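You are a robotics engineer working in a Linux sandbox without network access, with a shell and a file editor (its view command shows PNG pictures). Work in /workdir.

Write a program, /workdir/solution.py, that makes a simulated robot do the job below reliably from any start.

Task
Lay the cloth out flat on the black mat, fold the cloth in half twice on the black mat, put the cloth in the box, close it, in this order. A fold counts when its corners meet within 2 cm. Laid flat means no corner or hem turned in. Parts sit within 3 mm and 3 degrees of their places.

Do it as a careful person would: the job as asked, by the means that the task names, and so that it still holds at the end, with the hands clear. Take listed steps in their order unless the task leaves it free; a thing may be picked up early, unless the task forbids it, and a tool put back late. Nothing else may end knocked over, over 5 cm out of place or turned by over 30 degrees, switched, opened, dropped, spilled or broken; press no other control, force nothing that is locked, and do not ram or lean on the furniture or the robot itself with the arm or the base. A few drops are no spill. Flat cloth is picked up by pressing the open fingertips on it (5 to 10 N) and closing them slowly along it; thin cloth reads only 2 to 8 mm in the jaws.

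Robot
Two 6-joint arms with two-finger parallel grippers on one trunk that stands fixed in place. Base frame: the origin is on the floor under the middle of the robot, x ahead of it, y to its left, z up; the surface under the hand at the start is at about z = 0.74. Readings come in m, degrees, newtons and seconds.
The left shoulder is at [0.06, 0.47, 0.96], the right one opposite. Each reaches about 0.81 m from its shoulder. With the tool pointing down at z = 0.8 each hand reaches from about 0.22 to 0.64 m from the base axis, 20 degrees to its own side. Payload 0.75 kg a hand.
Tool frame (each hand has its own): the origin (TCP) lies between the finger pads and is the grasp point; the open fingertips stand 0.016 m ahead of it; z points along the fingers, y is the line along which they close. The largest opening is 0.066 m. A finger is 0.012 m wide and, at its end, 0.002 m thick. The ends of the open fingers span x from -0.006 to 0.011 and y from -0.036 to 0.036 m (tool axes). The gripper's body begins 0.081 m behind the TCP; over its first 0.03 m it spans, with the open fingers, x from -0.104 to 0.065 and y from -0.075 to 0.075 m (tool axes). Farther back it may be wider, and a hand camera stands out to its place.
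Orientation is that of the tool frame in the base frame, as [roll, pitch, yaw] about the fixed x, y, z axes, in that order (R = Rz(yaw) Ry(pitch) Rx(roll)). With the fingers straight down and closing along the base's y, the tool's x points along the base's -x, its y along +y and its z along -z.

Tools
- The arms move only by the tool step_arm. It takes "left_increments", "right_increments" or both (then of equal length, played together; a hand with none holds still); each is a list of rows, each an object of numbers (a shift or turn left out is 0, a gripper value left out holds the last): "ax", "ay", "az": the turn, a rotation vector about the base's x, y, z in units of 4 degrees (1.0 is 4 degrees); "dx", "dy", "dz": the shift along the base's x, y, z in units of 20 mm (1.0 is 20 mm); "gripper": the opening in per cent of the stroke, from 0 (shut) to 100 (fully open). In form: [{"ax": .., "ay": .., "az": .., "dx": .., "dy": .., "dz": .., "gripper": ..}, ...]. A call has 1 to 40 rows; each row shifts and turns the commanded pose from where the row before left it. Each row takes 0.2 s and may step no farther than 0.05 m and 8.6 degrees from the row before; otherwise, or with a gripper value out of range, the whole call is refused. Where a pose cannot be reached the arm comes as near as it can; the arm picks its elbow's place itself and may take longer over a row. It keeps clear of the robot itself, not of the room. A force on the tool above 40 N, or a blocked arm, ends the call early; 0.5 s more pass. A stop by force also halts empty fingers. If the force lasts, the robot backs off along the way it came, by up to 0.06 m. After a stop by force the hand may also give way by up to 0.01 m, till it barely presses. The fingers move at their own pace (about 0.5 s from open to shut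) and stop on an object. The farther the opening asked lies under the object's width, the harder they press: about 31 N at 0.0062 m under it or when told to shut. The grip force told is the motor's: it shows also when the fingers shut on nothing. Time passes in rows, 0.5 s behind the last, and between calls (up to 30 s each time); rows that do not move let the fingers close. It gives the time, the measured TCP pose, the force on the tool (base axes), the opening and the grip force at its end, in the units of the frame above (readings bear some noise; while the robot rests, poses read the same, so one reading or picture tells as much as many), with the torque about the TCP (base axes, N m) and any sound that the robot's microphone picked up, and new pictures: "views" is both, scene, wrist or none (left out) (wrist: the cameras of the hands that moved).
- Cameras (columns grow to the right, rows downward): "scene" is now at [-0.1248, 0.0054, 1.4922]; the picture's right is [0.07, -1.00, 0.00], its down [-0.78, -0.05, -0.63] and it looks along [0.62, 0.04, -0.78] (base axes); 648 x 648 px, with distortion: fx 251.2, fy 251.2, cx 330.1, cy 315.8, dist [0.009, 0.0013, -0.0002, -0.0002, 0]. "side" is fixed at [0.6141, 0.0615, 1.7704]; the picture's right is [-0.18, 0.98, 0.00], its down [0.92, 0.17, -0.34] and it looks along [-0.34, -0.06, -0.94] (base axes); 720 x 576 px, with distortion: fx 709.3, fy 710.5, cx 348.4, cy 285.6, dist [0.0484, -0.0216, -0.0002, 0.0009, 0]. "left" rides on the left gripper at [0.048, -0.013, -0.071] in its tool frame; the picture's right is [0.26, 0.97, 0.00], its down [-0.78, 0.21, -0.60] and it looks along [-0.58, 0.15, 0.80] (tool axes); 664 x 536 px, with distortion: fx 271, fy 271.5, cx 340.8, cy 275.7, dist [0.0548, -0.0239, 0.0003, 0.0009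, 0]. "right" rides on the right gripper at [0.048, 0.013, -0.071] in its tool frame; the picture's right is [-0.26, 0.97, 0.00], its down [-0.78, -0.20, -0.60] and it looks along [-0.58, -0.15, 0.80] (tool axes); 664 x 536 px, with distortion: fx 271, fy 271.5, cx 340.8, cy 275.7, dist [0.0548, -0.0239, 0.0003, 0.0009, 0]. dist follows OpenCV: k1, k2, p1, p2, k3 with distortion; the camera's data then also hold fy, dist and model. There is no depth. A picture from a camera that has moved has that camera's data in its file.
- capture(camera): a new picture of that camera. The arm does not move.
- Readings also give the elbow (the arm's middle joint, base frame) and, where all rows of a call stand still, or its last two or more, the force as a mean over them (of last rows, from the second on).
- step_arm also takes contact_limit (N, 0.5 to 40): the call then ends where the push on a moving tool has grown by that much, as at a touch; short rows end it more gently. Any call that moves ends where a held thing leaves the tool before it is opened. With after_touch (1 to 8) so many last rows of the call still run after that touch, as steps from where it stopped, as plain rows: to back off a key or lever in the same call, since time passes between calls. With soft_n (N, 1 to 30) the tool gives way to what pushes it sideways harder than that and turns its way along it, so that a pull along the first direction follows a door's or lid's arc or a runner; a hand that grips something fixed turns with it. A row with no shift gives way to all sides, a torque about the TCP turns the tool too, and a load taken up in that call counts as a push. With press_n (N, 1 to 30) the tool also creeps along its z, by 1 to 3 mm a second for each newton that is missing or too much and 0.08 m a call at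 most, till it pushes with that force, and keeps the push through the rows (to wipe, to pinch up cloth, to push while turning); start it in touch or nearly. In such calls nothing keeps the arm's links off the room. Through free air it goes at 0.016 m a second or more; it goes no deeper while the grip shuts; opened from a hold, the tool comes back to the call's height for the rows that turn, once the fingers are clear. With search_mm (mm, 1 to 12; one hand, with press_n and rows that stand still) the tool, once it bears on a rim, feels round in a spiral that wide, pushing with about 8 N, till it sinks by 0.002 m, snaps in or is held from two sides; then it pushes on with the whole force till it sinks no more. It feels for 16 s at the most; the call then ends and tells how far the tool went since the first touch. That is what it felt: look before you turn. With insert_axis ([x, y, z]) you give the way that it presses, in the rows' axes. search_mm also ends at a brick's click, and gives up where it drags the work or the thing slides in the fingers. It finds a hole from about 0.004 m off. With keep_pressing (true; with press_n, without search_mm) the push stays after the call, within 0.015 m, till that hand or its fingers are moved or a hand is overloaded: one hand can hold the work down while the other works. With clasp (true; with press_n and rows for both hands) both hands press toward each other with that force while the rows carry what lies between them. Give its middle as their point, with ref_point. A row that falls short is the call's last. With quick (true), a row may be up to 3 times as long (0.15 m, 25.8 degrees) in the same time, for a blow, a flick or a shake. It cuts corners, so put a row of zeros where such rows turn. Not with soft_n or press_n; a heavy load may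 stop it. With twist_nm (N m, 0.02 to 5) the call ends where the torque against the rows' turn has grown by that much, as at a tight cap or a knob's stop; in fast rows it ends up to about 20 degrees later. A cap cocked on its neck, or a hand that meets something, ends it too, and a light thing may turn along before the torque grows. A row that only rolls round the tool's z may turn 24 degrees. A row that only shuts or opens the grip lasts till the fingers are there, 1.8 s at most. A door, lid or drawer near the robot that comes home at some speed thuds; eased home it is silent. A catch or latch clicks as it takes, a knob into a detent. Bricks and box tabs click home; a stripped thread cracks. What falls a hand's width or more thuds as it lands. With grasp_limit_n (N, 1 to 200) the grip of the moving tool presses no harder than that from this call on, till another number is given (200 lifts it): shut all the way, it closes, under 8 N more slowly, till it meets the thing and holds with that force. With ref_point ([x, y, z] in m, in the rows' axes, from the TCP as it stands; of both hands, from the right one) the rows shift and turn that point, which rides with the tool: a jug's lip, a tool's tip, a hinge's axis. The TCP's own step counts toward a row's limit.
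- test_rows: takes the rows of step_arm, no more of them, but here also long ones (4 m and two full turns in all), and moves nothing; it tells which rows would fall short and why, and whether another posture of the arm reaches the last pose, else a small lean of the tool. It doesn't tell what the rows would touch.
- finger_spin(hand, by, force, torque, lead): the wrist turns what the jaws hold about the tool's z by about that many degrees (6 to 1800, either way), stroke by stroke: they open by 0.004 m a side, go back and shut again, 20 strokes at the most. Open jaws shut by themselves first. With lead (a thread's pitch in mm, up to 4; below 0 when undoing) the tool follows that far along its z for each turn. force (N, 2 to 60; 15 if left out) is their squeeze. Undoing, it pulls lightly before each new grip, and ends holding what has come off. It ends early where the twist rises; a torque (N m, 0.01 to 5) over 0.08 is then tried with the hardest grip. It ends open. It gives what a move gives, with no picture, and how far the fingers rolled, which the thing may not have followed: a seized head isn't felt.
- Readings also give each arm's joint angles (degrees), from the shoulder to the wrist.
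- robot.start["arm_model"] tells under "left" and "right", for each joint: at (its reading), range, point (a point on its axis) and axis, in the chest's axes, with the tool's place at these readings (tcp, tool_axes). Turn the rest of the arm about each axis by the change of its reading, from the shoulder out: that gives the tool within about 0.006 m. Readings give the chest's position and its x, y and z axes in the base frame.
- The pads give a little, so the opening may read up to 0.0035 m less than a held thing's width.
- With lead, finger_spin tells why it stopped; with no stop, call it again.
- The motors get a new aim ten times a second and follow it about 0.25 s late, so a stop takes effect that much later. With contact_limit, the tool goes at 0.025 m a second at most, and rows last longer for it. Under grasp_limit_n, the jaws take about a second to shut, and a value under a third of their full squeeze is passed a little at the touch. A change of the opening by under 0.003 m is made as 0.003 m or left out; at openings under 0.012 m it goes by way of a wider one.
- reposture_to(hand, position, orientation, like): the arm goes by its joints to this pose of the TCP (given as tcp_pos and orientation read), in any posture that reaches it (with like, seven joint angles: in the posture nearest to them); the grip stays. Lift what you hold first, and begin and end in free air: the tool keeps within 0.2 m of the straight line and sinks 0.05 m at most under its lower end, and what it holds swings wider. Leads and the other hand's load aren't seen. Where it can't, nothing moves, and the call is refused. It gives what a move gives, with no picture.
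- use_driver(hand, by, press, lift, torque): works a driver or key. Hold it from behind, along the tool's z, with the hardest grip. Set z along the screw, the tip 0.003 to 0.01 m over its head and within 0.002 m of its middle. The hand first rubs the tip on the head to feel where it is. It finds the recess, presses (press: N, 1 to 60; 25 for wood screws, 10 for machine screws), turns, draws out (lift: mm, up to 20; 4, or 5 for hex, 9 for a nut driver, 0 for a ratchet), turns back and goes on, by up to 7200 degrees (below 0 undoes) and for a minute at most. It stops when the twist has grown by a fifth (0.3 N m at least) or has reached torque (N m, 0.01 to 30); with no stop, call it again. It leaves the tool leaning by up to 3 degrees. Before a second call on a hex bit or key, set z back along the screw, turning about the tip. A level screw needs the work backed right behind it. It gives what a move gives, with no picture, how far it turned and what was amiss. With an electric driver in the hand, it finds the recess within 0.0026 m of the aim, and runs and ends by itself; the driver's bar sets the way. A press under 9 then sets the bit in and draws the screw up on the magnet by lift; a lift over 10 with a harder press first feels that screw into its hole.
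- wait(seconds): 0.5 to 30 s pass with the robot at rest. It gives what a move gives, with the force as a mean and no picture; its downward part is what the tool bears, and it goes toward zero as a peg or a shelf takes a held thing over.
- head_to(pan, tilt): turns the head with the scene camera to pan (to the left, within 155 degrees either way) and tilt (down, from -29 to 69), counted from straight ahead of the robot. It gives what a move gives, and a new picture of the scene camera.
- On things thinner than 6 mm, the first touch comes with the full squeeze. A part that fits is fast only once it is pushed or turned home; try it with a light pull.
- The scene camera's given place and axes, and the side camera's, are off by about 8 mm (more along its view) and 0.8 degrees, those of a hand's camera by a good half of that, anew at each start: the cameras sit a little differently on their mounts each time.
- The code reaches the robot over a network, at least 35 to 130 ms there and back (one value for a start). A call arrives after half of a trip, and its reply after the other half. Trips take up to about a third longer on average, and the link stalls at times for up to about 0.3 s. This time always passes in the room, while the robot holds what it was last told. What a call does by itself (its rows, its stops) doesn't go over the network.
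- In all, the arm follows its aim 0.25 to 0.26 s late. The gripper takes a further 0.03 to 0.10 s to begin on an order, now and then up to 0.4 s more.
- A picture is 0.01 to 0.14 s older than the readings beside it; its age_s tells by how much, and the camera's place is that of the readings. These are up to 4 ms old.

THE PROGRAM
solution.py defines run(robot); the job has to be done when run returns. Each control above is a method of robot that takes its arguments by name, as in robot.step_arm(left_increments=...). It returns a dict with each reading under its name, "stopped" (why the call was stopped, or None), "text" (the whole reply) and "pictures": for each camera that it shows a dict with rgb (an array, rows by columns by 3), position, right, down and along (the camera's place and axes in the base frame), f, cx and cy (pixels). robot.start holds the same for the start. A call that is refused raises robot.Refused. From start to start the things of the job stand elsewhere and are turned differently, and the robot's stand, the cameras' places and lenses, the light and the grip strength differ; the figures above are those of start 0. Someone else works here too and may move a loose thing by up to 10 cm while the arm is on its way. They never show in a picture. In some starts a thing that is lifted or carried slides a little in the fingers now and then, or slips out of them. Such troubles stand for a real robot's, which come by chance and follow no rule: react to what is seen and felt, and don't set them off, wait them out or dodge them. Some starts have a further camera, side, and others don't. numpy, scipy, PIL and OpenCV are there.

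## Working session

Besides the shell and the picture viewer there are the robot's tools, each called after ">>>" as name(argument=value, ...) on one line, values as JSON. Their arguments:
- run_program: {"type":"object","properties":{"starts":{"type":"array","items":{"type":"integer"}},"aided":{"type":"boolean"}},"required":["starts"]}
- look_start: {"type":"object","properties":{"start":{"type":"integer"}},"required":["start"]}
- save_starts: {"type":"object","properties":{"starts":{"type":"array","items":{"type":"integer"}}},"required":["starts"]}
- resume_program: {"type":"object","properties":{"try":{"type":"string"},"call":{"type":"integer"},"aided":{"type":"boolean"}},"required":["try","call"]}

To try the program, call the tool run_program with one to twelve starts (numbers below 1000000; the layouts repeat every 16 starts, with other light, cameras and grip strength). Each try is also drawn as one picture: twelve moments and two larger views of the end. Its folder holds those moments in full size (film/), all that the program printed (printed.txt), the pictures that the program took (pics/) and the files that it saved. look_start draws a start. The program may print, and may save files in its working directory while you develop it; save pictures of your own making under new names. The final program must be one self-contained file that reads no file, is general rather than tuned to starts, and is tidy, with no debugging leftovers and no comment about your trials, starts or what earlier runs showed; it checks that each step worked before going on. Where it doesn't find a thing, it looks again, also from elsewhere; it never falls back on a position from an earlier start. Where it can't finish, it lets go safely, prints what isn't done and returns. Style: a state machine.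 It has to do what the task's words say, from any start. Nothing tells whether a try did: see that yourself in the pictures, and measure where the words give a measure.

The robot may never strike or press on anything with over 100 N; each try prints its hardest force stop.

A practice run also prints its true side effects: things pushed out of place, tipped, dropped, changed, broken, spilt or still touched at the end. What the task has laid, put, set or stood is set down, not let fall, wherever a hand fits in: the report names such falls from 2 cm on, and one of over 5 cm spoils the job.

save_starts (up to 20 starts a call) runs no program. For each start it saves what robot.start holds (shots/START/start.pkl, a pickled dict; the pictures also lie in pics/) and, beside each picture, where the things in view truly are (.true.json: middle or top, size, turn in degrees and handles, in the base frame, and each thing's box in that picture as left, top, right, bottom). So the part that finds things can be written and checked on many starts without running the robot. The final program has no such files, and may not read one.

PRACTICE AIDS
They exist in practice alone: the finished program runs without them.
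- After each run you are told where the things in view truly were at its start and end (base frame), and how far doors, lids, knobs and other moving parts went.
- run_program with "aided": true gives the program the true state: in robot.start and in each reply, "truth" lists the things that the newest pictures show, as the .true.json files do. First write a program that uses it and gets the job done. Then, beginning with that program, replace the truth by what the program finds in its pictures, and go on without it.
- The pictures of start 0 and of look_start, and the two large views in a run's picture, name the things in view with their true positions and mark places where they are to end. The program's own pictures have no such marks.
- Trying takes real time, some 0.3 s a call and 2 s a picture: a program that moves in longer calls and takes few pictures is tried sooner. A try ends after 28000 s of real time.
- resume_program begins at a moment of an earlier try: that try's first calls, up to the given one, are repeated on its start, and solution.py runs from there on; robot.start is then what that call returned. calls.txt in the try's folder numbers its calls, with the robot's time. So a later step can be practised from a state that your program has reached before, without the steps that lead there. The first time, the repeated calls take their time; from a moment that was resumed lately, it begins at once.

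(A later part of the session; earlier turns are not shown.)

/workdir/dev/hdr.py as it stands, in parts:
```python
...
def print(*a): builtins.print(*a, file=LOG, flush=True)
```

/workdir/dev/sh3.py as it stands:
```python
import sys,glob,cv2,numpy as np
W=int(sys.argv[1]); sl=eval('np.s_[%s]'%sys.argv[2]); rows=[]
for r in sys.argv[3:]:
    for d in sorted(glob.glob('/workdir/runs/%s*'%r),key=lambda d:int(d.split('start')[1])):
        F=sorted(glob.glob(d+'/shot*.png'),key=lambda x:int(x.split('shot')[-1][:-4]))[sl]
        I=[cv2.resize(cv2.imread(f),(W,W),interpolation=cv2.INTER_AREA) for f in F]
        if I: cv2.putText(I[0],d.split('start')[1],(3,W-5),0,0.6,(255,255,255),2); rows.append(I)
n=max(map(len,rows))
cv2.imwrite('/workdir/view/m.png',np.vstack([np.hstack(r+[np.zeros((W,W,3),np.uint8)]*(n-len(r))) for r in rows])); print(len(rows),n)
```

```bash
cd /workdir && for s in 0 1 3 4 5 6; do echo "=== $s"; W=230 dev/lg runs/059_start$s/log.txt | grep -v "^SURVEY\|^SAVED" | sed 's/\[\[.*\]\]$//' ; done
```

```text
=== 0
STYLE 0.01 0.044
FIND lid right [ 0.3802 -0.2537 4.6712] 123
 GRASP right 0.0175 [ 0.194 -0.2008 -0.0417]
FIND box left [ 0.4122 0.2955 -3.8683] 111
 GRASP left 0.0027 [-0.1639 0.0376 -0.4082]
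CLEARED {'lid': [0.36, -0.47, 90. ], 'box': [0.41 , 0.39 , -3.8683]} {'name': 'box lid', 'centre': [0.36, -0.469, 0.759], 'size': [0.216, 0.216, 0.039], 'yaw': 89.0, 'tilt': 0, 'foot_top_z': [0.74, 0.779]} {'name': 'cloth box', 'c
TRUTH look 1 10/44 t=107 open 0.21 top 0.809 sides [125, 118, 92, 186] max 196 
SQUARE [ 96. 244. 129. 213.] skew 33 share 0.197 ragged 54 blunt [52. 3. 24. 29.]
CHOSEN [('left', 'c0/6mm', (2.3)), ('right', 'c2/5mm', (1.6))] [(-33, 0, 5), (17, 0, 8)]
 PINCH {'left': (0.0022, 0), 'right': (0.002, 0)}
SPAN 0.408 [0.0022, 0.0021]
TRUTH look 2 10/44 t=173 open 0.49 top 0.763 sides [287, 299, 296, 275] max 373 
SQUARE [299. 304. 297. 296.] skew 7 share 0.476 ragged 146 blunt [ 19. 207. 7. 1.]
CHOSEN [('left', 'c0/1mm', (2.9)), ('right', 'c1/4mm', (1.4))] [(-19, 0, 4), (181, 24, 27)]
 STOP t=185 stopped in row 4 (right hand): the held thing left the tool; the commanded pose is now the measured one
 PINCH {'left': (0.0017, 0), 'right': (0.0, 24)}
TRUTH look 3 10/44 t=202 open 0.49 top 0.771 sides [293, 306, 290, 286] max 393 
SQUARE [295. 307. 292. 304.] skew 5 share 0.475 ragged 147 blunt [ 3. 211. 6. 2.]
CHOSEN [('left', 'c0/3mm', (2.2)), ('right', 'c1/4mm', (1.7))] [(111, 0, 5), (181, 24, 27)]
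 STOP t=214 stopped in row 2 (right hand): the held thing left the tool; the commanded pose is now the measured one
 PINCH {'left': (0.0032, 0), 'right': (0.0, 24)}
TRUTH look 4 10/44 t=229 open 0.49 top 0.76 sides [280, 309, 277, 283] max 390 
SQUARE [415. 282. 449. 109.] skew 72 share 0.477 ragged 104 blunt [ 1. 4. 186. 76.]
CHOSEN [('left', 'c0/8mm', (2.7)), ('right', 'c1/3mm', (1.9))] [(-53, 0, 6), (181, 24, 27)]
 STOP t=244 stopped in row 3 (right hand): the held thing left the tool; the commanded pose is now the measured one
 PINCH {'left': (0.001, 0), 'right': (0.0016, 24)}
SPAN 0.297 [0.0009, 0.0014]
TRUTH look 5 10/44 t=280 open 0.78 top 0.769 sides [246, 299, 309, 165] max 395 
SQUARE [226. 327. 293. 272.] skew 1 share 0.780 ragged 4 blunt [ 7. 5. 17. 0.]
CHOSEN [('left', 'c3/83mm', (4.0)), ('right', 'c2/1mm', (1.1))] [(135, 0, 7), (222, 0, 5)]
 PINCH {'left': (0.0029, 0), 'right': (0.0, 0)}
TRUTH look 6 10/44 t=312 open 0.78 top 0.762 sides [254, 299, 309, 163] max 391 
SQUARE [230. 328. 288. 273.] skew 3 share 0.783 ragged 3 blunt [11. 8. 17. 2.]
CHOSEN [('left', 'c2/2mm', (2.9)), ('right', 'c1/6mm', (5.7))] [(43, 18, 20), (123, 6, 6)]
 STOP t=326 stopped in row 2 (left hand): the held thing left the tool; the commanded pose is now the measured one
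 PINCH {'left': (0.0017, 18), 'right': (0.0023, 6)}
SPAN 0.282 [0.0017, 0.0025]
TRUTH look 7 10/44 t=359 open 1.0 top 0.752 sides [306, 305, 301, 309] max 434 
SQUARE [317. 318. 311. 312.] skew 1 share 1.004 ragged 2 blunt [ 7. 14. 8. 2.]
CORNERS laid k0=c2 in8 lat-1 z1 b7 | k1=c1 in14 lat0 z1 b14 | k2=c0 in3 lat2 z1 b8 | k3=c3 in1 lat4 z5 b2
TUCK 0.009
TRUTH untuck {'left': [0.2527, 0.1586, 0.7496], 'right': [0.2513, -0.1652, 0.7491]} t=368 open 1.0 top 0.752 sides [306, 305, 301, 309] max 434 [[0.567, -0.163, 0.741], [0.262, -0.154, 0.741], [0.263, 0.147, 0.741], [0.572, 0.143,
TRUTH pressed {'left': [0.2679, 0.1423, 0.7431], 'right': [0.2686, -0.1475, 0.743]} t=372 open 1.0 top 0.749 sides [306, 300, 297, 309] max 434 [[0.567, -0.163, 0.741], [0.267, -0.15, 0.74], [0.263, 0.147, 0.74], [0.572, 0.143, 0.
TRUTH look 8 untucked t=386 open 0.99 top 0.75 sides [306, 302, 306, 315] max 445 
SQUARE [320. 316. 309. 313.] skew 11 share 1.010 ragged 2 blunt [ 1. 17. 8. 2.]
CORNERS untucked k0=c2 in2 lat-2 z1 b1 | k1=c1 in16 lat1 z8 b17 | k2=c0 in3 lat3 z1 b8 | k3=c3 in1 lat3 z5 b2
TRUTH comb {'right': [0.2831, -0.1335, 0.7474]} t=395 open 0.99 top 0.75 sides [306, 299, 306, 315] max 445 
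TRUTH combed {'right': [0.2389, -0.1754, 0.7478]} t=400 open 1.0 top 0.752 sides [306, 309, 308, 315] max 443 
TRUTH look 9 combed t=411 open 1.0 top 0.752 sides [306, 309, 308, 315] max 443 
SQUARE [321. 318. 312. 312.] skew 3 share 1.017 ragged 2 blunt [ 2. 11. 9. 3.]
CORNERS combed k0=c2 in2 lat-1 z1 b2 | k1=c1 in12 lat4 z2 b11 | k2=c0 in4 lat1 z1 b9 | k3=c3 in1 lat5 z5 b3
TRUTH untuck {'right': [0.2455, -0.1661, 0.7497]} t=419 open 1.0 top 0.752 sides [306, 309, 308, 315] max 443 
TRUTH pressed {'right': [0.2625, -0.1504, 0.7426]} t=423 open 0.99 top 0.749 sides [306, 304, 302, 315] max 443 
TRUTH look 10 untucked t=437 open 0.99 top 0.753 sides [306, 308, 305, 315] max 443 
SQUARE [322. 317. 311. 313.] skew 5 share 1.013 ragged 2 blunt [ 3. 14. 7. 1.]
CORNERS untucked k0=c2 in3 lat-2 z1 b3 | k1=c1 in14 lat5 z6 b14 | k2=c0 in3 lat1 z1 b7 | k3=c3 in-0 lat4 z5 b1
TRUTH comb {'right': [0.2775, -0.1349, 0.7473]} t=446 open 0.99 top 0.751 sides [306, 307, 302, 315] max 443 
TRUTH combed {'right': [0.2342, -0.1783, 0.7466]} t=451 open 1.0 top 0.752 sides [304, 307, 307, 315] max 438 
TRUTH comb {'left': [0.5377, 0.1193, 0.748]} t=459 open 1.0 top 0.752 sides [304, 307, 308, 315] max 438 
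TRUTH combed {'left': [0.5802, 0.1611, 0.7488]} t=464 open 1.0 top 0.752 sides [307, 307, 308, 317] max 438 
TRUTH look 11 combed t=475 open 1.0 top 0.752 sides [307, 307, 308, 317] max 438 
SQUARE [321. 318. 307. 312.] skew 1 share 1.010 ragged 3 blunt [ 2. 10. 7. 2.]
CORNERS combed k0=c2 in3 lat-1 z1 b2 | k1=c1 in11 lat3 z1 b10 | k2=c0 in2 lat5 z1 b7 | k3=c3 in-3 lat5 z5 b2
 STOP t=485 stopped in row 2 (right hand): the held thing left the tool; the commanded pose is now the measured one
 PINCH {'left': (0.0023, 0), 'right': (0.0021, 0)}
TRUTH laid [0.0023, 0.0021] t=502 open 0.47 top 0.773 sides [315, 9, 309, 6] max 318 
TRUTH look 12 fold1 t=513 open 0.49 top 0.754 sides [315, 9, 309, 6] max 318 
SQUARE [321. 159. 306. 162.] skew 9 share 0.514 ragged 4 blunt [ 5. 15. 2. 1.]
SECOND 0.052
GRIPS2 [(88, 12), (88, 6)]
TRUTH retreat t=526 open 0.51 top 0.759 sides [315, 27, 297, 8] max 315 
 STOP t=536 stopped in row 4 (left hand): the held thing left the tool; the commanded pose is now the measured one
 PINCH {'left': (0.0, 12)}
 PINCH {'left': (0.0016, 12)}
 STOP t=562 stopped in row 4 (right hand): the held thing left the tool; the commanded pose is now the measured one
 PINCH {'right': (0.0018, 6)}
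TRUTH held t=568 open 0.46 top 0.791 sides [276, 36, 255, 10] max 276 
TRUTH laid [0.0016, 0.0018] t=580 open 0.28 top 0.775 sides [19, 62, 62, 27] max 81 
TRUTH look 13 fold2 t=595 open 0.28 top 0.781 sides [19, 62, 62, 27] max 81 
SQUARE [159. 168. 165. 204.] skew 26 share 0.288 ragged 18 blunt [ 8. 9. 11. 33.]
 STOP t=609 stopped in row 2 (left hand): the held thing left the tool; the commanded pose is now the measured one
TRUTH look 14 herded t=622 open 0.27 top 0.781 sides [16, 61, 64, 15] max 76 
SQUARE [149. 168. 172. 198.] skew 48 share 0.268 ragged 33 blunt [ 1. 10. 11. 46.]
FIND box left [ 0.4099 0.3879 -3.781 ] 114
 STOP t=643 stopped in row 2 (left hand): the held thing left the tool; the commanded pose is now the measured one
 PINCH {'left': (0.0036, 0)}
TRUTH over 0.0036 t=659 open 0.12 top 0.994 sides [16, 225, 239, 7] max 239 
TRUTH stowed t=668 open 0.22 top 0.807 sides [21, 126, 144, 12] max 144 
FIND box left [ 0.4096 0.3877 -3.7905] 114
 GRASP left 0.0027 [ 0.1491 -0.6616 -0.7929]
FIND lid right [ 0.3575 -0.4691 89.7298] 114
 GRASP right 0.0174 [ 0.0014 -0.2186 -0.4195]
FIND box left [ 0.4099 0.3002 -4.1318] 116
FIND lid left [ 0.305 -0.0597 90.0652] 126
 GRASP left 0.0175 [ 0.3159 0.6447 -1.8812]
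 OVER [ 0.244 0.7624 15.7831] [0.0831 0.0074 0.0586] 0.0175 {'name': 'box lid', 'centre': [0.416, 0.3, 0.826], 'size': [0.216, 0.216, 0.039], 'yaw': 85.0, 'tilt': 0, 'foot_top_z': [0.805, 0.847]} {'name': 'cloth box', 'centre': [0
 SEAT [-0.7413 -0.3748 0.2296] [-0.227 -0.3792 0.0779] [ 0.7 2.5 10. ] {'name': 'box lid', 'centre': [0.415, 0.299, 0.81], 'size': [0.216, 0.216, 0.039], 'yaw': 86.0, 'tilt': 0, 'foot_top_z': [0.791, 0.83]} {'name': 'cloth box', '
END {'name': 'box lid', 'centre': [0.415, 0.299, 0.81], 'size': [0.216, 0.216, 0.039], 'yaw': 86.0, 'tilt': 0, 'foot_top_z': [0.791, 0.83]} {'name': 'cloth box', 'centre': [0.414, 0.299, 0.77], 'size': [0.216, 0.216, 0.06], 'yaw':
TRUTH end t=761 open 0.22 top 0.799 sides [20, 126, 143, 11] max 144 
=== 1
STYLE 0.004 0.04
FIND lid right [ 0.3577 -0.2734 85.099 ] 135
 GRASP right 0.0174 [ 2.0536 2.1338 -0.2178]
FIND box left [ 0.4628 0.3362 35.7714] 120
 GRASP left 0.0025 [-1.5452 0.6347 -1.9234]
CLEARED {'lid': [0.36, -0.47, 180. ], 'box': [0.41 , 0.39 , 35.7714]} {'name': 'box lid', 'centre': [0.365, -0.469, 0.759], 'size': [0.216, 0.216, 0.039], 'yaw': -180.0, 'tilt': 0, 'foot_top_z': [0.74, 0.779]} {'name': 'cloth box'
TRUTH look 1 4/40 t=109 open 0.2 top 0.808 sides [165, 106, 85, 195] max 195 
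SQUARE [161. 121. 183. 166.] skew 45 share 0.175 ragged 56 blunt [14. 37. 21. 10.]
CHOSEN [('left', 'c3/5mm', (1.9)), ('right', 'c2/2mm', (1.8))] [(59, 6, 7), (9, 0, 8)]
 PINCH {'left': (0.0028, 6), 'right': (0.0015, 0)}
SPAN 0.177 [0.004, 0.0019]
TRUTH look 2 4/40 t=160 open 0.46 top 0.776 sides [252, 206, 306, 104] max 362 
SQUARE [180. 320. 155. 230.] skew 33 share 0.453 ragged 26 blunt [ 1. 15. 20. 18.]
CHOSEN [('left', 'c0/5mm', (0.5)), ('right', 'c1/3mm', (1.7))] [(112, 0, 5), (224, 0, 5)]
 PINCH {'left': (0.0, 0), 'right': (0.0015, 0)}
TRUTH look 3 4/40 t=188 open 0.48 top 0.771 sides [252, 216, 304, 103] max 370 
SQUARE [180. 341. 161. 281.] skew 55 share 0.475 ragged 47 blunt [ 3. 11. 42. 3.]
CHOSEN [('left', 'c0/3mm', (1.5)), ('right', 'c1/2mm', (5.5))] [(103, 0, 5), (227, 0, 5)]
 PINCH {'left': (0.0, 0), 'right': (0.0015, 0)}
TRUTH look 4 4/40 t=219 open 0.48 top 0.772 sides [250, 221, 301, 103] max 373 
SQUARE [217. 360. 123. 283.] skew 99 share 0.479 ragged 49 blunt [ 3. 32. 35. 2.]
CHOSEN [('left', 'c3/6mm', (2.8)), ('right', 'c0/5mm', (2.3))] [(19, 36, 38), (102, 12, 15)]
 STOP t=232 stopped in row 3 (left hand): the held thing left the tool; the commanded pose is now the measured one
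 PINCH {'left': (0.0012, 36), 'right': (0.0, 12)}
TRUTH look 5 4/40 t=248 open 0.49 top 0.772 sides [268, 203, 299, 101] max 379 
SQUARE [169. 353. 151. 309.] skew 67 share 0.481 ragged 59 blunt [ 4. 19. 44. 3.]
CHOSEN [('left', 'c3/2mm', (2.7)), ('right', 'c0/23mm', (2.9))] [(21, 42, 53), (128, 6, 8)]
 STOP t=261 stopped in row 2 (right hand): the held thing left the tool; the commanded pose is now the measured one
 PINCH {'left': (0.0015, 42), 'right': (0.0025, 6)}
SPAN 0.339 [0.0015, 0.0025]
TRUTH look 6 4/40 t=300 open 0.75 top 0.76 sides [305, 128, 300, 295] max 424 
SQUARE [317. 292. 309. 295.] skew 4 share 0.755 ragged 81 blunt [ 1. 98. 5. 4.]
CHOSEN [('left', 'c2/6mm', (1.5)), ('right', 'c1/3mm', (1.7))] [(26, 18, 20), (123, 0, 0)]
 STOP t=313 stopped in row 2 (right hand): the held thing left the tool; the commanded pose is now the measured one
 PINCH {'left': (0.0, 18), 'right': (0.0019, 0)}
TRUTH look 7 4/40 t=328 open 0.77 top 0.761 sides [296, 141, 306, 293] max 429 
SQUARE [323. 194. 320. 287.] skew 69 share 0.773 ragged 4 blunt [1. 4. 8. 6.]
FIND box left [ 0.4113 0.389 36.3464] 118
 GRASP left 0.0025 [ 0.9722 -0.2265 -0.2206]
FIND lid right [ 0.3569 -0.4722 179.9364] 130
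 GRASP right 0.0174 [0.1177 0.5757 0.2184]
FIND box left [ 0.4583 0.3402 36.5438] 121
FIND lid left [ 0.3049 -0.0621 90.9413] 99
 GRASP left 0.0174 [-1.3429 -0.4688 -0.8428]
 OVER [-0.1891 0.2018 15.9869] [-0.0122 -0.0314 0.0436] 0.0174 {'name': 'box lid', 'centre': [0.461, 0.342, 0.827], 'size': [0.216, 0.216, 0.039], 'yaw': 126.0, 'tilt': 1, 'foot_top_z': [0.806, 0.849]} {'name': 'cloth box', 'centr
 SEAT [ 0.9311 -0.274 -0.7407] [ 0.2043 -0.3027 -0.0423] [-1.3 1. 3.9] {'name': 'box lid', 'centre': [0.462, 0.341, 0.811], 'size': [0.216, 0.216, 0.039], 'yaw': 126.0, 'tilt': 0, 'foot_top_z': [0.791, 0.831]} {'name': 'cloth box'
END {'name': 'box lid', 'centre': [0.462, 0.342, 0.81], 'size': [0.216, 0.216, 0.039], 'yaw': 126.0, 'tilt': 0, 'foot_top_z': [0.791, 0.83]} {'name': 'cloth box', 'centre': [0.461, 0.342, 0.77], 'size': [0.216, 0.216, 0.06], 'yaw'
TRUTH end t=416 open 0.77 top 0.763 sides [294, 137, 308, 295] max 424 
=== 3
STYLE 0.01 0.044
FIND lid right [ 0.4855 -0.3568 83.5141] 131
 GRASP right 0.008 [ 0.1068 -1.1534 -1.3668]
WATCH lid [ 0.4855 -0.3568 83.5141] [ 0.414 -0.39 85. ]
FIND lid right [ 0.4159 -0.3885 84.6333] 144
 GRASP right 0.0175 [ 0.9513 -0.5893 0.5342]
FIND box left [0.4193 0.3122 2.2109] 114
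 GRASP left 0.0028 [-0.3392 -0.0239 -0.6356]
CLEARED {'lid': [0.36, -0.47, 90. ], 'box': [0.41 , 0.39 , 2.2109]} {'name': 'box lid', 'centre': [0.356, -0.465, 0.759], 'size': [0.216, 0.216, 0.039], 'yaw': -91.0, 'tilt': 0, 'foot_top_z': [0.74, 0.779]} {'name': 'cloth box', '
TRUTH look 1 10/44 t=128 open 0.22 top 0.808 sides [179, 108, 101, 215] max 215 
SQUARE [227. 136. 200. 196.] skew 101 share 0.204 ragged 60 blunt [ 3. 33. 6. 65.]
CHOSEN [('left', 'c3/4mm', (2.6)), ('right', 'c2/5mm', (4.5))] [(58, 42, 43), (210, 0, 6)]
 PINCH {'left': (0.0021, 42), 'right': (0.0024, 0)}
SPAN 0.232 [0.0021, 0.0024]
TRUTH look 2 10/44 t=196 open 0.72 top 0.769 sides [312, 228, 281, 230] max 409 
SQUARE [241. 237. 261. 316.] skew 24 share 0.725 ragged 74 blunt [ 5. 5. 1. 16.]
CHOSEN [('left', 'c3/8mm', (0.8)), ('right', 'c0/2mm', (0.5))] [(14, 18, 21), (135, 24, 26)]
 STOP t=210 stopped in row 2 (left hand): the held thing left the tool; the commanded pose is now the measured one
 PINCH {'left': (0.0028, 18), 'right': (0.0018, 24)}
SPAN 0.295 [0.0021, 0.0018]
TRUTH look 3 10/44 t=246 open 1.0 top 0.759 sides [307, 312, 309, 299] max 437 
SQUARE [314. 317. 317. 318.] skew 0 share 1.021 ragged 2 blunt [7. 5. 3. 6.]
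CORNERS laid k0=c3 in7 lat3 z14 b7 | k1=c0 in2 lat5 z13 b5 | k2=c1 in3 lat7 z8 b3 | k3=c2 in16 lat-1 z19 b6
TUCK 0.009
TRUTH comb {'left': [0.5404, 0.1423, 0.7482]} t=253 open 1.0 top 0.76 sides [307, 312, 308, 299] max 437 
TRUTH combed {'left': [0.5794, 0.1906, 0.7484]} t=258 open 0.97 top 0.754 sides [302, 304, 313, 309] max 444 
TRUTH look 4 combed t=268 open 0.97 top 0.754 sides [302, 304, 310, 303] max 438 
SQUARE [309. 303. 315. 314.] skew 16 share 0.986 ragged 2 blunt [6. 3. 0. 1.]
CORNERS combed k0=c3 in6 lat2 z14 b6 | k1=c0 in-0 lat5 z11 b3 | k2=c1 in0 lat3 z7 b0 | k3=c2 in8 lat2 z14 b1
TRUTH comb {'left': [0.5566, 0.1669, 0.748]} t=274 open 0.97 top 0.755 sides [302, 304, 310, 302] max 438 
TRUTH combed {'left': [0.5958, 0.2107, 0.7484]} t=279 open 0.95 top 0.756 sides [301, 301, 313, 309] max 446 
TRUTH look 5 combed t=290 open 0.94 top 0.757 sides [299, 303, 311, 301] max 440 
SQUARE [302. 300. 315. 314.] skew 21 share 0.973 ragged 3 blunt [6. 1. 1. 1.]
CORNERS combed k0=c3 in5 lat3 z14 b6 | k1=c0 in-4 lat6 z8 b1 | k2=c1 in1 lat6 z7 b1 | k3=c2 in10 lat0 z13 b1
 PINCH {'left': (0.0021, 0), 'right': (0.0024, 0)}
TRUTH laid [0.0021, 0.0024] t=328 open 0.49 top 0.77 sides [314, 22, 315, 16] max 317 
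TRUTH look 6 fold1 t=344 open 0.51 top 0.761 sides [313, 24, 315, 16] max 317 
< truncated lines 189-227 >
 STOP t=206 stopped in row 2 (right hand): the held thing left the tool; the commanded pose is now the measured one
 PINCH {'left': (0.002, 0), 'right': (0.002, 12)}
SPAN 0.3 [0.002, 0.002]
TRUTH look 4 4/40 t=238 open 0.98 top 0.754 sides [313, 307, 294, 310] max 437 
SQUARE [316. 317. 307. 315.] skew 14 share 1.010 ragged 4 blunt [2. 9. 8. 1.]
CORNERS laid k0=c3 in1 lat5 z1 b2 | k1=c0 in6 lat3 z3 b9 | k2=c1 in8 lat3 z1 b8 | k3=c2 in8 lat6 z14 b1
TUCK 0.001
TRUTH untuck {'right': [0.5839, -0.1727, 0.7506]} t=244 open 0.98 top 0.754 sides [313, 307, 294, 310] max 437 
TRUTH pressed {'right': [0.5657, -0.1544, 0.7416]} t=248 open 0.98 top 0.754 sides [313, 305, 293, 310] max 437 
TRUTH look 5 untucked t=261 open 0.98 top 0.754 sides [313, 306, 294, 310] max 437 
SQUARE [318. 318. 306. 314.] skew 12 share 1.010 ragged 3 blunt [1. 9. 9. 1.]
CORNERS untucked k0=c3 in2 lat3 z1 b1 | k1=c0 in6 lat3 z3 b9 | k2=c1 in10 lat4 z1 b9 | k3=c2 in8 lat5 z14 b1
TRUTH comb {'left': [0.5497, 0.1166, 0.7482]} t=268 open 0.98 top 0.754 sides [313, 306, 295, 310] max 438 
TRUTH combed {'left': [0.5919, 0.159, 0.7481]} t=273 open 0.98 top 0.751 sides [313, 306, 297, 313] max 442 
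TRUTH look 6 combed t=284 open 0.98 top 0.751 sides [313, 306, 297, 313] max 442 
SQUARE [317. 317. 307. 315.] skew 14 share 1.009 ragged 2 blunt [ 1. 10. 9. 1.]
CORNERS combed k0=c3 in1 lat4 z1 b1 | k1=c0 in6 lat3 z3 b10 | k2=c1 in9 lat3 z1 b9 | k3=c2 in3 lat6 z8 b1
TRUTH untuck {'right': [0.5824, -0.1725, 0.746]} t=291 open 0.98 top 0.751 sides [313, 306, 297, 313] max 442 
TRUTH pressed {'right': [0.5644, -0.1551, 0.7422]} t=296 open 0.98 top 0.751 sides [313, 304, 297, 313] max 442 
TRUTH look 7 untucked t=308 open 0.98 top 0.752 sides [313, 305, 297, 313] max 442 
SQUARE [318. 318. 309. 316.] skew 14 share 1.014 ragged 3 blunt [2. 9. 9. 1.]
CORNERS untucked k0=c3 in2 lat4 z1 b2 | k1=c0 in6 lat3 z3 b9 | k2=c1 in10 lat4 z1 b9 | k3=c2 in5 lat7 z8 b1
TRUTH comb {'left': [0.5501, 0.1195, 0.7485]} t=314 open 0.98 top 0.752 sides [313, 305, 297, 313] max 442 
TRUTH combed {'left': [0.5927, 0.1622, 0.7473]} t=319 open 0.98 top 0.752 sides [313, 305, 297, 313] max 442 
TRUTH look 8 combed t=330 open 0.98 top 0.752 sides [313, 305, 297, 313] max 442 
SQUARE [315. 317. 308. 316.] skew 14 share 1.010 ragged 3 blunt [2. 9. 9. 1.]
CORNERS combed k0=c3 in1 lat5 z1 b2 | k1=c0 in5 lat2 z3 b9 | k2=c1 in10 lat3 z1 b9 | k3=c2 in4 lat6 z7 b1
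 STOP t=343 stopped in row 2 (right hand): the held thing left the tool; the commanded pose is now the measured one
 PINCH {'left': (0.0024, 0), 'right': (0.002, 0)}
TRUTH laid [0.0024, 0.002] t=360 open 0.46 top 0.783 sides [313, 22, 300, 6] max 314 
TRUTH look 9 fold1 t=371 open 0.48 top 0.78 sides [313, 23, 300, 5] max 314 
SQUARE [321. 124. 302. 174.] skew 14 share 0.495 ragged 41 blunt [11. 14. 1. 4.]
SECOND 0.036
GRIPS2 [(84, 12), (84, 0)]
TRUTH retreat t=384 open 0.49 top 0.758 sides [301, 11, 300, 8] max 308 
 PINCH {'left': (0.0, 12)}
 STOP t=405 stopped in row 2 (left hand): the held thing left the tool; the commanded pose is now the measured one
 PINCH {'left': (0.0, 12)}
 PINCH {'left': (0.0, 12)}
FIND lid right [ 0.3595 -0.4707 -0.0063] 130
 GRASP right 0.0173 [-1.1093 -0.3583 -1.0018]
FIND box left [ 0.4589 0.3945 12.5073] 114
FIND lid left [ 0.3049 -0.0607 -90.1428] 122
 GRASP left 0.0173 [ 3.3702 -4.0693 6.3459]
 OVER [-0.0757 -0.0654 15.8713] [-0.1879 0.1567 0.1325] 0.0173 {'name': 'box lid', 'centre': [0.466, 0.391, 0.831], 'size': [0.216, 0.216, 0.039], 'yaw': -77.0, 'tilt': 1, 'foot_top_z': [0.809, 0.852]} {'name': 'cloth box', 'centr
 SEAT [ 0.4783 -0.1175 1.035 ] [-0.1473 -0.7452 0.1351] [-0.3 0.5 4. ] {'name': 'box lid', 'centre': [0.468, 0.391, 0.816], 'size': [0.216, 0.216, 0.039], 'yaw': -77.0, 'tilt': 2, 'foot_top_z': [0.793, 0.839]} {'name': 'cloth box'
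END {'name': 'box lid', 'centre': [0.468, 0.391, 0.815], 'size': [0.216, 0.216, 0.039], 'yaw': -77.0, 'tilt': 2, 'foot_top_z': [0.791, 0.839]} {'name': 'cloth box', 'centre': [0.464, 0.39, 0.77], 'size': [0.216, 0.216, 0.06], 'yaw
TRUTH end t=499 open 0.49 top 0.759 sides [300, 13, 299, 8] max 307 
=== 5
STYLE 0.018 0.05
FIND lid right [ 0.5986 -0.2233 -0.9224] 119
 GRASP right 0.0175 [-1.594 0.7695 -1.844 ]
FIND box left [ 0.5149 0.2588 47.0633] 84
 GRASP left 0.0027 [-0.838 0.8337 -0.5607]
CLEARED {'lid': [0.36, -0.47, 90. ], 'box': [0.41 , 0.39 , 47.0633]} {'name': 'box lid', 'centre': [0.354, -0.468, 0.759], 'size': [0.216, 0.216, 0.039], 'yaw': -90.0, 'tilt': 0, 'foot_top_z': [0.74, 0.779]} {'name': 'cloth box', 
TRUTH look 1 18/50 t=115 open 0.25 top 0.799 sides [121, 118, 72, 166] max 186 
SQUARE [165. 231. 102. 252.] skew 36 share 0.233 ragged 69 blunt [61. 62. 4. 23.]
CHOSEN [('left', 'c3/7mm', (2.7)), ('right', 'c2/45mm', (3.3))] [(49, 36, 54), (93, 30, 50)]
 PINCH {'left': (0.0026, 36), 'right': (0.0027, 30)}
SPAN 0.222 [0.0026, 0.0027]
TRUTH look 2 18/50 t=177 open 0.67 top 0.779 sides [269, 296, 228, 253] max 371 
SQUARE [292. 274. 227. 254.] skew 10 share 0.673 ragged 28 blunt [ 2. 14. 3. 1.]
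CHOSEN [('left', 'c0/10mm', (0.4)), ('right', 'c1/13mm', (0.6))] [(-37, 0, 5), (62, 0, 5)]
 PINCH {'left': (0.0016, 0), 'right': (0.0025, 0)}
SPAN 0.269 [0.0015, 0.0026]
TRUTH look 3 18/50 t=225 open 0.85 top 0.769 sides [314, 282, 254, 283] max 401 
SQUARE [294. 303. 241. 318.] skew 18 share 0.845 ragged 32 blunt [ 5. 14. 14. 5.]
CHOSEN [('left', 'c3/8mm', (3.2)), ('right', 'c2/8mm', (1.9))] [(33, 12, 13), (94, 0, 2)]
 PINCH {'left': (0.002, 12), 'right': (0.0023, 0)}
SPAN 0.251 [0.002, 0.0024]
TRUTH look 4 18/50 t=275 open 0.95 top 0.766 sides [310, 286, 283, 290] max 438 
SQUARE [302. 300. 313. 320.] skew 26 share 0.946 ragged 26 blunt [ 8. 19. 13. 9.]
CORNERS laid k0=c0 in-0 lat1 z2 b8 | k1=c1 in25 lat1 z1 b19 | k2=c2 in12 lat-10 z8 b13 | k3=c3 in12 lat-2 z1 b9
TUCK 0.009
TRUTH untuck {'right': [0.2736, -0.1511, 0.7486]} t=284 open 0.95 top 0.766 sides [310, 286, 283, 290] max 438 
TRUTH pressed {'right': [0.2924, -0.1356, 0.7389]} t=289 open 0.94 top 0.766 sides [310, 282, 273, 290] max 438 
TRUTH untuck {'left': [0.5822, 0.1436, 0.745]} t=301 open 0.94 top 0.766 sides [310, 284, 274, 290] max 438 
TRUTH pressed {'left': [0.5644, 0.1274, 0.7409]} t=307 open 0.94 top 0.766 sides [302, 284, 274, 285] max 438 
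TRUTH look 5 untucked t=321 open 0.94 top 0.766 sides [310, 284, 274, 290] max 438 
SQUARE [304. 300. 312. 320.] skew 23 share 0.944 ragged 26 blunt [ 9. 28. 13. 7.]
CORNERS untucked k0=c0 in-0 lat1 z3 b9 | k1=c1 in35 lat-3 z1 b28 | k2=c2 in11 lat-10 z8 b13 | k3=c3 in12 lat-1 z2 b7
TRUTH comb {'right': [0.5446, -0.1461, 0.7452]} t=328 open 0.94 top 0.766 sides [310, 284, 273, 288] max 436 
TRUTH combed {'right': [0.586, -0.1902, 0.7475]} t=332 open 0.93 top 0.767 sides [311, 282, 275, 284] max 436 
TRUTH look 6 combed t=343 open 0.93 top 0.767 sides [311, 282, 275, 284] max 436 
SQUARE [303. 296. 312. 321.] skew 29 share 0.936 ragged 26 blunt [10. 24. 8. 8.]
CORNERS combed k0=c0 in1 lat2 z2 b10 | k1=c1 in31 lat2 z1 b24 | k2=c2 in14 lat-12 z1 b8 | k3=c3 in13 lat1 z2 b8
TRUTH untuck {'right': [0.2842, -0.1471, 0.7488]} t=352 open 0.93 top 0.767 sides [311, 282, 275, 284] max 436 
TRUTH pressed {'right': [0.3014, -0.1344, 0.7396]} t=357 open 0.93 top 0.764 sides [311, 281, 276, 284] max 436 
TRUTH untuck {'right': [0.5782, -0.1832, 0.7503], 'left': [0.5886, 0.1378, 0.7505]} t=370 open 0.94 top 0.765 sides [311, 283, 278, 284] max 436 [[0.265, 0.148, 0.742], [0.296, -0.133, 0.741], [0.573, -0.16, 0.741], [0.575, 0.124,
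TRUTH pressed {'right': [0.5613, -0.1661, 0.7431], 'left': [0.5708, 0.1223, 0.7431]} t=374 open 0.94 top 0.765 sides [305, 283, 276, 279] max 433 [[0.265, 0.148, 0.742], [0.296, -0.133, 0.741], [0.571, -0.159, 0.742], [0.569, 0.12
TRUTH look 7 untucked t=388 open 0.94 top 0.765 sides [310, 283, 278, 286] max 438 
SQUARE [304. 296. 310. 322.] skew 30 share 0.938 ragged 24 blunt [11. 20. 10. 11.]
CORNERS untucked k0=c0 in1 lat1 z2 b11 | k1=c1 in28 lat3 z1 b20 | k2=c2 in12 lat-9 z3 b10 | k3=c3 in15 lat0 z4 b11
TRUTH comb {'right': [0.5472, -0.1488, 0.7473], 'left': [0.5538, 0.1042, 0.7473]} t=394 open 0.94 top 0.765 sides [310, 283, 278, 286] max 438 [[0.265, 0.148, 0.742], [0.296, -0.133, 0.741], [0.572, -0.164, 0.743], [0.574, 0.122, 
TRUTH combed {'right': [0.5876, -0.1949, 0.7493], 'left': [0.5987, 0.1455, 0.7485]} t=400 open 0.94 top 0.765 sides [311, 282, 279, 291] max 439 [[0.267, 0.148, 0.743], [0.296, -0.133, 0.741], [0.573, -0.167, 0.744], [0.577, 0.124
TRUTH look 8 combed t=410 open 0.94 top 0.765 sides [311, 282, 279, 291] max 439 
SQUARE [299. 297. 311. 324.] skew 30 share 0.940 ragged 22 blunt [11. 19. 9. 9.]
CORNERS combed k0=c0 in2 lat2 z3 b11 | k1=c1 in27 lat-0 z1 b19 | k2=c2 in9 lat-9 z4 b9 | k3=c3 in12 lat-2 z1 b9
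 STOP t=424 stopped in row 2 (right hand): the held thing left the tool; the commanded pose is now the measured one
 PINCH {'left': (0.0022, 0), 'right': (0.0022, 0)}
TRUTH laid [0.0022, 0.0022] t=438 open 0.5 top 0.777 sides [31, 296, 41, 307] max 329 
TRUTH look 9 fold1 t=449 open 0.51 top 0.759 sides [31, 296, 41, 306] max 329 
SQUARE [331. 158. 304. 167.] skew 3 share 0.522 ragged 6 blunt [24. 12. 2. 1.]
SECOND 0.036
GRIPS2 [(-90, 0), (90, 0)]
TRUTH retreat t=465 open 0.54 top 0.758 sides [32, 289, 48, 306] max 324 
 PINCH {'left': (0.0001, 0)}
 STOP t=493 stopped in row 4 (left hand): the held thing left the tool; the commanded pose is now the measured one
 PINCH {'left': (0.002, 0)}
 STOP t=510 stopped in row 4 (right hand): the held thing left the tool; the commanded pose is now the measured one
 PINCH {'right': (0.0015, 0)}
TRUTH held t=516 open 0.5 top 0.786 sides [37, 262, 50, 264] max 293 
TRUTH laid [0.002, 0.0015] t=527 open 0.27 top 0.773 sides [67, 58, 79, 50] max 82 
TRUTH look 10 fold2 t=539 open 0.28 top 0.775 sides [66, 59, 80, 51] max 85 
SQUARE [149. 158. 155. 210.] skew 20 share 0.277 ragged 4 blunt [26. 1. 2. 10.]
TRUTH look 11 herded t=563 open 0.28 top 0.775 sides [66, 60, 80, 48] max 85 
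SQUARE [146. 165. 155. 211.] skew 23 share 0.279 ragged 8 blunt [25. 3. 3. 13.]
FIND box left [ 0.4094 0.3846 46.1029] 81
 PINCH {'left': (0.0013, 0)}
TRUTH over 0.0013 t=601 open 0.3 top 0.976 sides [233, 202, 161, 228] max 280 
TRUTH stowed t=610 open 0.43 top 0.826 sides [158, 204, 165, 189] max 322 
FIND box left [ 0.4095 0.3845 46.1796] 50
FIND box left [ 0.4093 0.3847 46.3021] 56
FIND box left [ 0.4091 0.3844 46.0953] 60
FIND box left [ 0.4088 0.3845 46.0879] 63
Traceback (most recent call last):
 File "solution.py", line 1717, in run
 if norm(home[:2] - room.places['box'][:2] > 0.02: M.slide_box(home[:2]
 ~~~~~~~~~~~^^^^^^^^^^
 File "solution.py", line 1244, in slide_box
 box = self.eyes.find("box", "left")
 File "solution.py", line 1005, in find
 raise Trouble("the %s cannot be made out" % kind)
<run_path>.Trouble: the box cannot be made out

END {'name': 'box lid', 'centre': [0.354, -0.468, 0.759], 'size': [0.216, 0.216, 0.039], 'yaw': -90.0, 'tilt': 0, 'foot_top_z': [0.74, 0.779]} {'name': 'cloth box', 'centre': [0.402, 0.389, 0.77], 'size': [0.216, 0.216, 0.06], 'ya
TRUTH end t=649 open 0.43 top 0.826 sides [158, 204, 165, 189] max 322 
=== 6
STYLE 0.01 0.044
FIND lid right [ 0.4753 -0.3232 8.8459] 120
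 GRASP right 0.0174 [-0.0466 -0.8345 -1.3774]
FIND box left [ 0.3946 0.2815 45.6711] 109
 GRASP left 0.0026 [ 0.3075 0.4249 -0.9867]
CLEARED {'lid': [0.36, -0.47, 90. ], 'box': [0.41 , 0.39 , 45.6711]} {'name': 'box lid', 'centre': [0.356, -0.47, 0.759], 'size': [0.216, 0.216, 0.039], 'yaw': -90.0, 'tilt': 0, 'foot_top_z': [0.74, 0.779]} {'name': 'cloth box', '
TRUTH look 1 10/44 t=111 open 0.19 top 0.805 sides [77, 117, 87, 201] max 201 
SQUARE [204. 138. 153. 118.] skew 19 share 0.182 ragged 55 blunt [ 1. 46. 16. 19.]
CHOSEN [('left', 'c0/2mm', (1.4)), ('right', 'c2/4mm', (3.9))] [(-29, 0, 4), (47, 0, 6)]
 PINCH {'left': (0.0, 0), 'right': (0.0029, 0)}
TRUTH look 2 10/44 t=138 open 0.19 top 0.792 sides [120, 110, 94, 190] max 196 
SQUARE [214. 104. 144. 152.] skew 17 share 0.189 ragged 58 blunt [17. 8. 3. 21.]
CHOSEN [('left', 'c3/54mm', (4.2)), ('right', 'c2/8mm', (4.4))] [(-1, 24, 27), (216, 0, 6)]
 PINCH {'left': (0.0, 24), 'right': (0.003, 0)}
TRUTH look 3 10/44 t=174 open 0.2 top 0.791 sides [121, 110, 100, 195] max 201 
SQUARE [220. 106. 140. 148.] skew 15 share 0.188 ragged 50 blunt [21. 2. 16. 2.]
CHOSEN [('left', 'c3/13mm', (2.1)), ('right', 'c2/8mm', (4.0))] [(49, 6, 6), (221, 0, 6)]
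 PINCH {'left': (0.002, 6), 'right': (0.0062, 0)}
SPAN 0.205 [0.0022, 0.007]
TRUTH look 4 10/44 t=224 open 0.8 top 0.772 sides [289, 272, 299, 228] max 385 
SQUARE [277. 304. 246. 321.] skew 23 share 0.817 ragged 12 blunt [ 9. 14. 1. 20.]
CHOSEN [('left', 'c0/0mm', (1.8)), ('right', 'c1/4mm', (2.4))] [(-45, 0, 5), (220, 0, 5)]
 PINCH {'left': (0.0, 0), 'right': (0.0018, 0)}
TRUTH look 5 10/44 t=254 open 0.84 top 0.766 sides [295, 295, 292, 220] max 397 
SQUARE [301. 310. 233. 313.] skew 41 share 0.852 ragged 14 blunt [ 9. 13. 6. 15.]
CHOSEN [('left', 'c0/1mm', (3.7)), ('right', 'c1/13mm', (4.2))] [(-46, 0, 5), (82, 0, 4)]
 STOP t=267 stopped in row 4 (left hand): the held thing left the tool; the commanded pose is now the measured one
 PINCH {'left': (0.0, 0), 'right': (0.0017, 0)}
TRUTH look 6 10/44 t=290 open 0.85 top 0.764 sides [301, 303, 295, 219] max 405 
SQUARE [304. 313. 232. 318.] skew 44 share 0.869 ragged 14 blunt [ 7. 17. 6. 15.]
CHOSEN [('left', 'c1/5mm', (3.6)), ('right', 'c2/16mm', (0.5))] [(36, 24, 43), (142, 18, 19)]
 STOP t=304 stopped in row 2 (left hand): the held thing left the tool; the commanded pose is now the measured one
 PINCH {'left': (0.0017, 24), 'right': (0.0019, 18)}
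SPAN 0.298 [0.0014, 0.0018]
TRUTH look 7 10/44 t=341 open 0.86 top 0.758 sides [299, 299, 298, 201] max 411 
SQUARE [310. 301. 316. 308.] skew 5 share 0.866 ragged 45 blunt [11. 52. 12. 9.]
FIND box left [ 0.4085 0.384 47.8549] 113
 GRASP left 0.0026 [-0.5425 -0.2722 -0.2608]
FIND lid right [ 0.3575 -0.4691 90.0676] 116
 GRASP right 0.0175 [-0.1261 0.0863 -0.418 ]
FIND box left [ 0.3922 0.2884 49.2623] 114
FIND lid left [ 0.3018 -0.0605 90.8263] 127
 GRASP left 0.0175 [-1.0059 0.8729 -4.5101]
 OVER [-0.5166 -0.9378 15.7081] [ 0.0555 -0.0626 -0.3155] 0.0175 {'name': 'box lid', 'centre': [0.391, 0.287, 0.829], 'size': [0.216, 0.216, 0.039], 'yaw': -131.0, 'tilt': 1, 'foot_top_z': [0.808, 0.85]} {'name': 'cloth box', 'cen
 SEAT [ 0.8191 -0.3317 0.2032] [-0.2296 -0.0954 -0.1184] [ 1.3 -1.4 1.4] {'name': 'box lid', 'centre': [0.392, 0.287, 0.814], 'size': [0.216, 0.216, 0.039], 'yaw': -131.0, 'tilt': 1, 'foot_top_z': [0.793, 0.835]} {'name': 'cloth b
END {'name': 'box lid', 'centre': [0.392, 0.288, 0.81], 'size': [0.216, 0.216, 0.039], 'yaw': -131.0, 'tilt': 0, 'foot_top_z': [0.791, 0.83]} {'name': 'cloth box', 'centre': [0.393, 0.288, 0.77], 'size': [0.216, 0.216, 0.06], 'yaw
TRUTH end t=435 open 0.85 top 0.757 sides [299, 298, 296, 201] max 409 
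```

```bash
cd /workdir && python3 dev/sh3.py 130 : 059
```

```text
12 34
```

```bash
cd /workdir && python3 - <<'P'
import glob,cv2,numpy as np
rows=[]
for d in sorted(glob.glob('runs/059*'),key=lambda d:int(d.split('start')[1])):
    F=sorted(glob.glob(d+'/shot*.png'))
    print(d,len(F))
P
for s in 3 7 9 10 12 13 24; do echo "=== $s"; W=170 dev/lg runs/059_start$s/log.txt | grep  "STYLE\|PINCH\|SPAN\|laid\|fold\|herd\|stow\|TROUBLE\|Trouble\|SECOND\|retreat\|held t\|GRIPS2" | grep -v STOP| sed 's/\[\[.*$//' ; done
```

```text
runs/059_start0 33
runs/059_start1 7
runs/059_start3 13
runs/059_start4 23
runs/059_start5 34
runs/059_start6 7
runs/059_start7 21
runs/059_start9 32
runs/059_start10 23
runs/059_start12 7
runs/059_start13 18
runs/059_start24 15
=== 3
STYLE 0.01 0.044
 PINCH {'left': (0.0021, 42), 'right': (0.0024, 0)}
SPAN 0.232 [0.0021, 0.0024]
 PINCH {'left': (0.0028, 18), 'right': (0.0018, 24)}
SPAN 0.295 [0.0021, 0.0018]
CORNERS laid k0=c3 in7 lat3 z14 b7 | k1=c0 in2 lat5 z13 b5 | k2=c1 in3 lat7 z8 b3 | k3=c2 in16 lat-1 z19 b6
 PINCH {'left': (0.0021, 0), 'right': (0.0024, 0)}
TRUTH laid [0.0021, 0.0024] t=328 open 0.49 top 0.77 sides [314, 22, 315, 16] max 317 
TRUTH look 6 fold1 t=344 open 0.51 top 0.761 sides [313, 24, 315, 16] max 317 
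SECOND 0.052
GRIPS2 [(89, 12), (89, 6)]
TRUTH retreat t=359 open 0.5 top 0.759 sides [296, 25, 315, 21] max 315 
TROUBLE twice an arm fell short of its way
SAVED stowed time 375.8
=== 7
STYLE 0.004 0.04
 PINCH {'left': (0.0019, 24), 'right': (0.0026, 30)}
SPAN 0.236 [0.0019, 0.0026]
 PINCH {'left': (0.0, 12), 'right': (0.0, 12)}
 PINCH {'left': (0.0, 12), 'right': (0.0017, 0)}
 PINCH {'left': (0.0, 18), 'right': (0.0019, 6)}
 PINCH {'left': (0.0, 18), 'right': (0.0019, 18)}
 PINCH {'left': (0.0029, 24), 'right': (0.0022, 6)}
SPAN 0.29 [0.0014, 0.0022]
CORNERS laid k0=c3 in5 lat3 z1 b8 | k1=c0 in1 lat3 z1 b3 | k2=c1 in13 lat2 z1 b9 | k3=c2 in3 lat-0 z1 b3
 PINCH {'left': (0.0019, 0), 'right': (0.0019, 0)}
TRUTH laid [0.0019, 0.0022] t=426 open 0.49 top 0.774 sides [311, 21, 305, 36] max 315 
TRUTH look 11 fold1 t=438 open 0.5 top 0.76 sides [311, 21, 305, 36] max 315 
SECOND 0.036
GRIPS2 [(91, 12), (91, 6)]
TRUTH retreat t=450 open 0.53 top 0.76 sides [296, 22, 305, 43] max 311 
TROUBLE twice an arm fell short of its way
 raise Trouble("an arm fell short of its way")
<run_path>.Trouble: an arm fell short of its way
 log('TROUBLE', f.__name__, e); H.let_go(SIDES)
 raise Trouble("an arm fell short of its way")
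<run_path>.Trouble: an arm fell short of its way
SAVED stowed time 463.6
=== 9
STYLE 0.004 0.04
 PINCH {'left': (0.0029, 18), 'right': (0.0005, 6)}
 PINCH {'left': (0.0, 6), 'right': (0.0018, 6)}
 PINCH {'left': (0.0018, 6), 'right': (0.0016, 0)}
SPAN 0.405 [0.0018, 0.0016]
 PINCH {'left': (0.0018, 24), 'right': (0.0, 0)}
 PINCH {'left': (0.0016, 0), 'right': (0.0016, 18)}
SPAN 0.293 [0.0016, 0.0016]
CORNERS laid k0=c1 in18 lat1 z1 b10 | k1=c2 in7 lat0 z1 b5 | k2=c3 in8 lat-13 z19 b4 | k3=c0 in1 lat13 z18 b6
 PINCH {'left': (0.0018, 0), 'right': (0.0018, 0)}
TRUTH laid [0.0018, 0.0018] t=442 open 0.47 top 0.773 sides [312, 24, 314, 33] max 331 
TRUTH look 11 fold1 t=454 open 0.49 top 0.763 sides [312, 24, 314, 32] max 331 
SECOND 0.052
GRIPS2 [(87, 12), (87, 6)]
TRUTH retreat t=468 open 0.52 top 0.757 sides [312, 22, 306, 36] max 326 
 PINCH {'left': (0.0018, 12)}
 PINCH {'right': (0.0021, 6)}
TRUTH held t=499 open 0.44 top 0.785 sides [272, 25, 259, 46] max 283 
TRUTH laid [0.0018, 0.0021] t=511 open 0.25 top 0.778 sides [30, 34, 24, 52] max 58 
TRUTH look 12 fold2 t=522 open 0.26 top 0.779 sides [29, 34, 24, 52] max 58 
TRUTH look 13 herded t=547 open 0.26 top 0.779 sides [29, 37, 23, 49] max 59 
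 PINCH {'left': (0.0021, 0)}
TRUTH stowed t=594 open 0.3 top 0.811 sides [183, 261, 110, 194] max 363 
SAVED stowed time 598.6
 raise Trouble("no grip takes it all the way")
<run_path>.Trouble: no grip takes it all the way
=== 10
STYLE 0.004 0.04
 PINCH {'left': (0.0022, 0), 'right': (0.0, 6)}
 PINCH {'left': (0.0022, 0), 'right': (0.0015, 0)}
SPAN 0.396 [0.0022, 0.0015]
 PINCH {'left': (0.0018, 30), 'right': (0.0015, 30)}
SPAN 0.288 [0.002, 0.0015]
 PINCH {'left': (0.0011, 0), 'right': (0.0, 0)}
CORNERS laid k0=c3 in3 lat-0 z10 b6 | k1=c2 in1 lat-1 z1 b5 | k2=c1 in-6 lat-18 z1 b1 | k3=c0 in-4 lat6 z2 b1
 PINCH {'left': (0.0022, 0), 'right': (0.002, 0)}
TRUTH laid [0.0022, 0.0022] t=385 open 0.5 top 0.779 sides [24, 308, 22, 313] max 321 
TRUTH look 9 fold1 t=396 open 0.51 top 0.758 sides [24, 309, 22, 313] max 321 
SECOND 0.052
GRIPS2 [(-91, 0), (89, 6)]
TRUTH retreat t=410 open 0.54 top 0.754 sides [34, 309, 27, 305] max 314 
 PINCH {'left': (0.0015, 0)}
 PINCH {'right': (0.0022, 6)}
TRUTH held t=443 open 0.45 top 0.784 sides [42, 274, 35, 265] max 278 
TRUTH laid [0.0018, 0.0022] t=454 open 0.26 top 0.776 sides [55, 45, 26, 37] max 70 
TRUTH look 10 fold2 t=466 open 0.27 top 0.772 sides [55, 45, 27, 38] max 71 
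TRUTH look 11 herded t=491 open 0.26 top 0.772 sides [48, 38, 28, 39] max 64 
 PINCH {'left': (0.0022, 0)}
TRUTH stowed t=547 open 0.32 top 0.821 sides [211, 259, 134, 148] max 354 
SAVED stowed time 550.6
 raise Trouble("no grip takes it all the way")
<run_path>.Trouble: no grip takes it all the way
=== 12
STYLE 0.004 0.04
 PINCH {'left': (0.0, 0), 'right': (0.0014, 42)}
 PINCH {'left': (0.002, 12), 'right': (0.0003, 42)}
 PINCH {'left': (0.0, 6), 'right': (0.0022, 18)}
 PINCH {'left': (0.002, 0), 'right': (0.0017, 36)}
SPAN 0.358 [0.0, 0.0017]
 PINCH {'left': (0.0017, 30), 'right': (0.0, 0)}
 PINCH {'left': (0.0025, 36), 'right': (0.002, 0)}
SPAN 0.298 [0.0025, 0.0017]
SAVED stowed time 352.7
=== 13
STYLE 0.004 0.04
 PINCH {'left': (0.0022, 24), 'right': (0.0022, 0)}
SPAN 0.278 [0.0022, 0.0022]
 PINCH {'left': (0.0019, 0), 'right': (0.0, 24)}
 PINCH {'left': (0.0015, 0), 'right': (0.0011, 24)}
SPAN 0.303 [0.0019, 0.0011]
CORNERS laid k0=c3 in2 lat-12 z1 b7 | k1=c2 in-5 lat-1 z1 b9 | k2=c1 in1 lat8 z8 b3 | k3=c0 in7 lat3 z10 b2
 PINCH {'left': (0.0022, 0), 'right': (0.0022, 0)}
TRUTH laid [0.0022, 0.0022] t=369 open 0.49 top 0.771 sides [7, 314, 5, 312] max 316 
TRUTH look 8 fold1 t=381 open 0.51 top 0.755 sides [7, 314, 5, 312] max 316 
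SECOND 0.036
GRIPS2 [(90, 12), (90, 6)]
TRUTH retreat t=396 open 0.5 top 0.752 sides [8, 313, 6, 301] max 313 
TROUBLE twice an arm fell short of its way
SAVED stowed time 407.6
 raise Trouble("the %s cannot be made out" % kind)
<run_path>.Trouble: the lid cannot be made out
=== 24
STYLE 0.004 0.04
 PINCH {'left': (0.0035, 18), 'right': (0.0, 18)}
 PINCH {'left': (0.0019, 0), 'right': (0.0014, 42)}
SPAN 0.391 [0.002, 0.0014]
 PINCH {'left': (0.0019, 30), 'right': (0.0014, 0)}
SPAN 0.299 [0.0019, 0.0013]
CORNERS laid k0=c2 in-7 lat-14 z16 b1 | k1=c1 in6 lat-3 z4 b5 | k2=c0 in3 lat2 z10 b3 | k3=c3 in5 lat-1 z1 b9
 PINCH {'left': (0.0024, 0), 'right': (0.0019, 0)}
TRUTH laid [0.0024, 0.0019] t=329 open 0.47 top 0.78 sides [315, 7, 311, 7] max 317 
TRUTH look 7 fold1 t=341 open 0.49 top 0.774 sides [315, 7, 311, 7] max 317 
SECOND 0.036
GRIPS2 [(86, 12), (86, 0)]
TRUTH retreat t=354 open 0.5 top 0.759 sides [310, 14, 294, 4] max 310 
 PINCH {'left': (0.0, 12)}
 PINCH {'left': (0.0, 12)}
 PINCH {'left': (0.0, 12)}
SAVED stowed time 412.5
 raise Trouble("the %s cannot be made out" % kind)
<run_path>.Trouble: the lid cannot be made out
```

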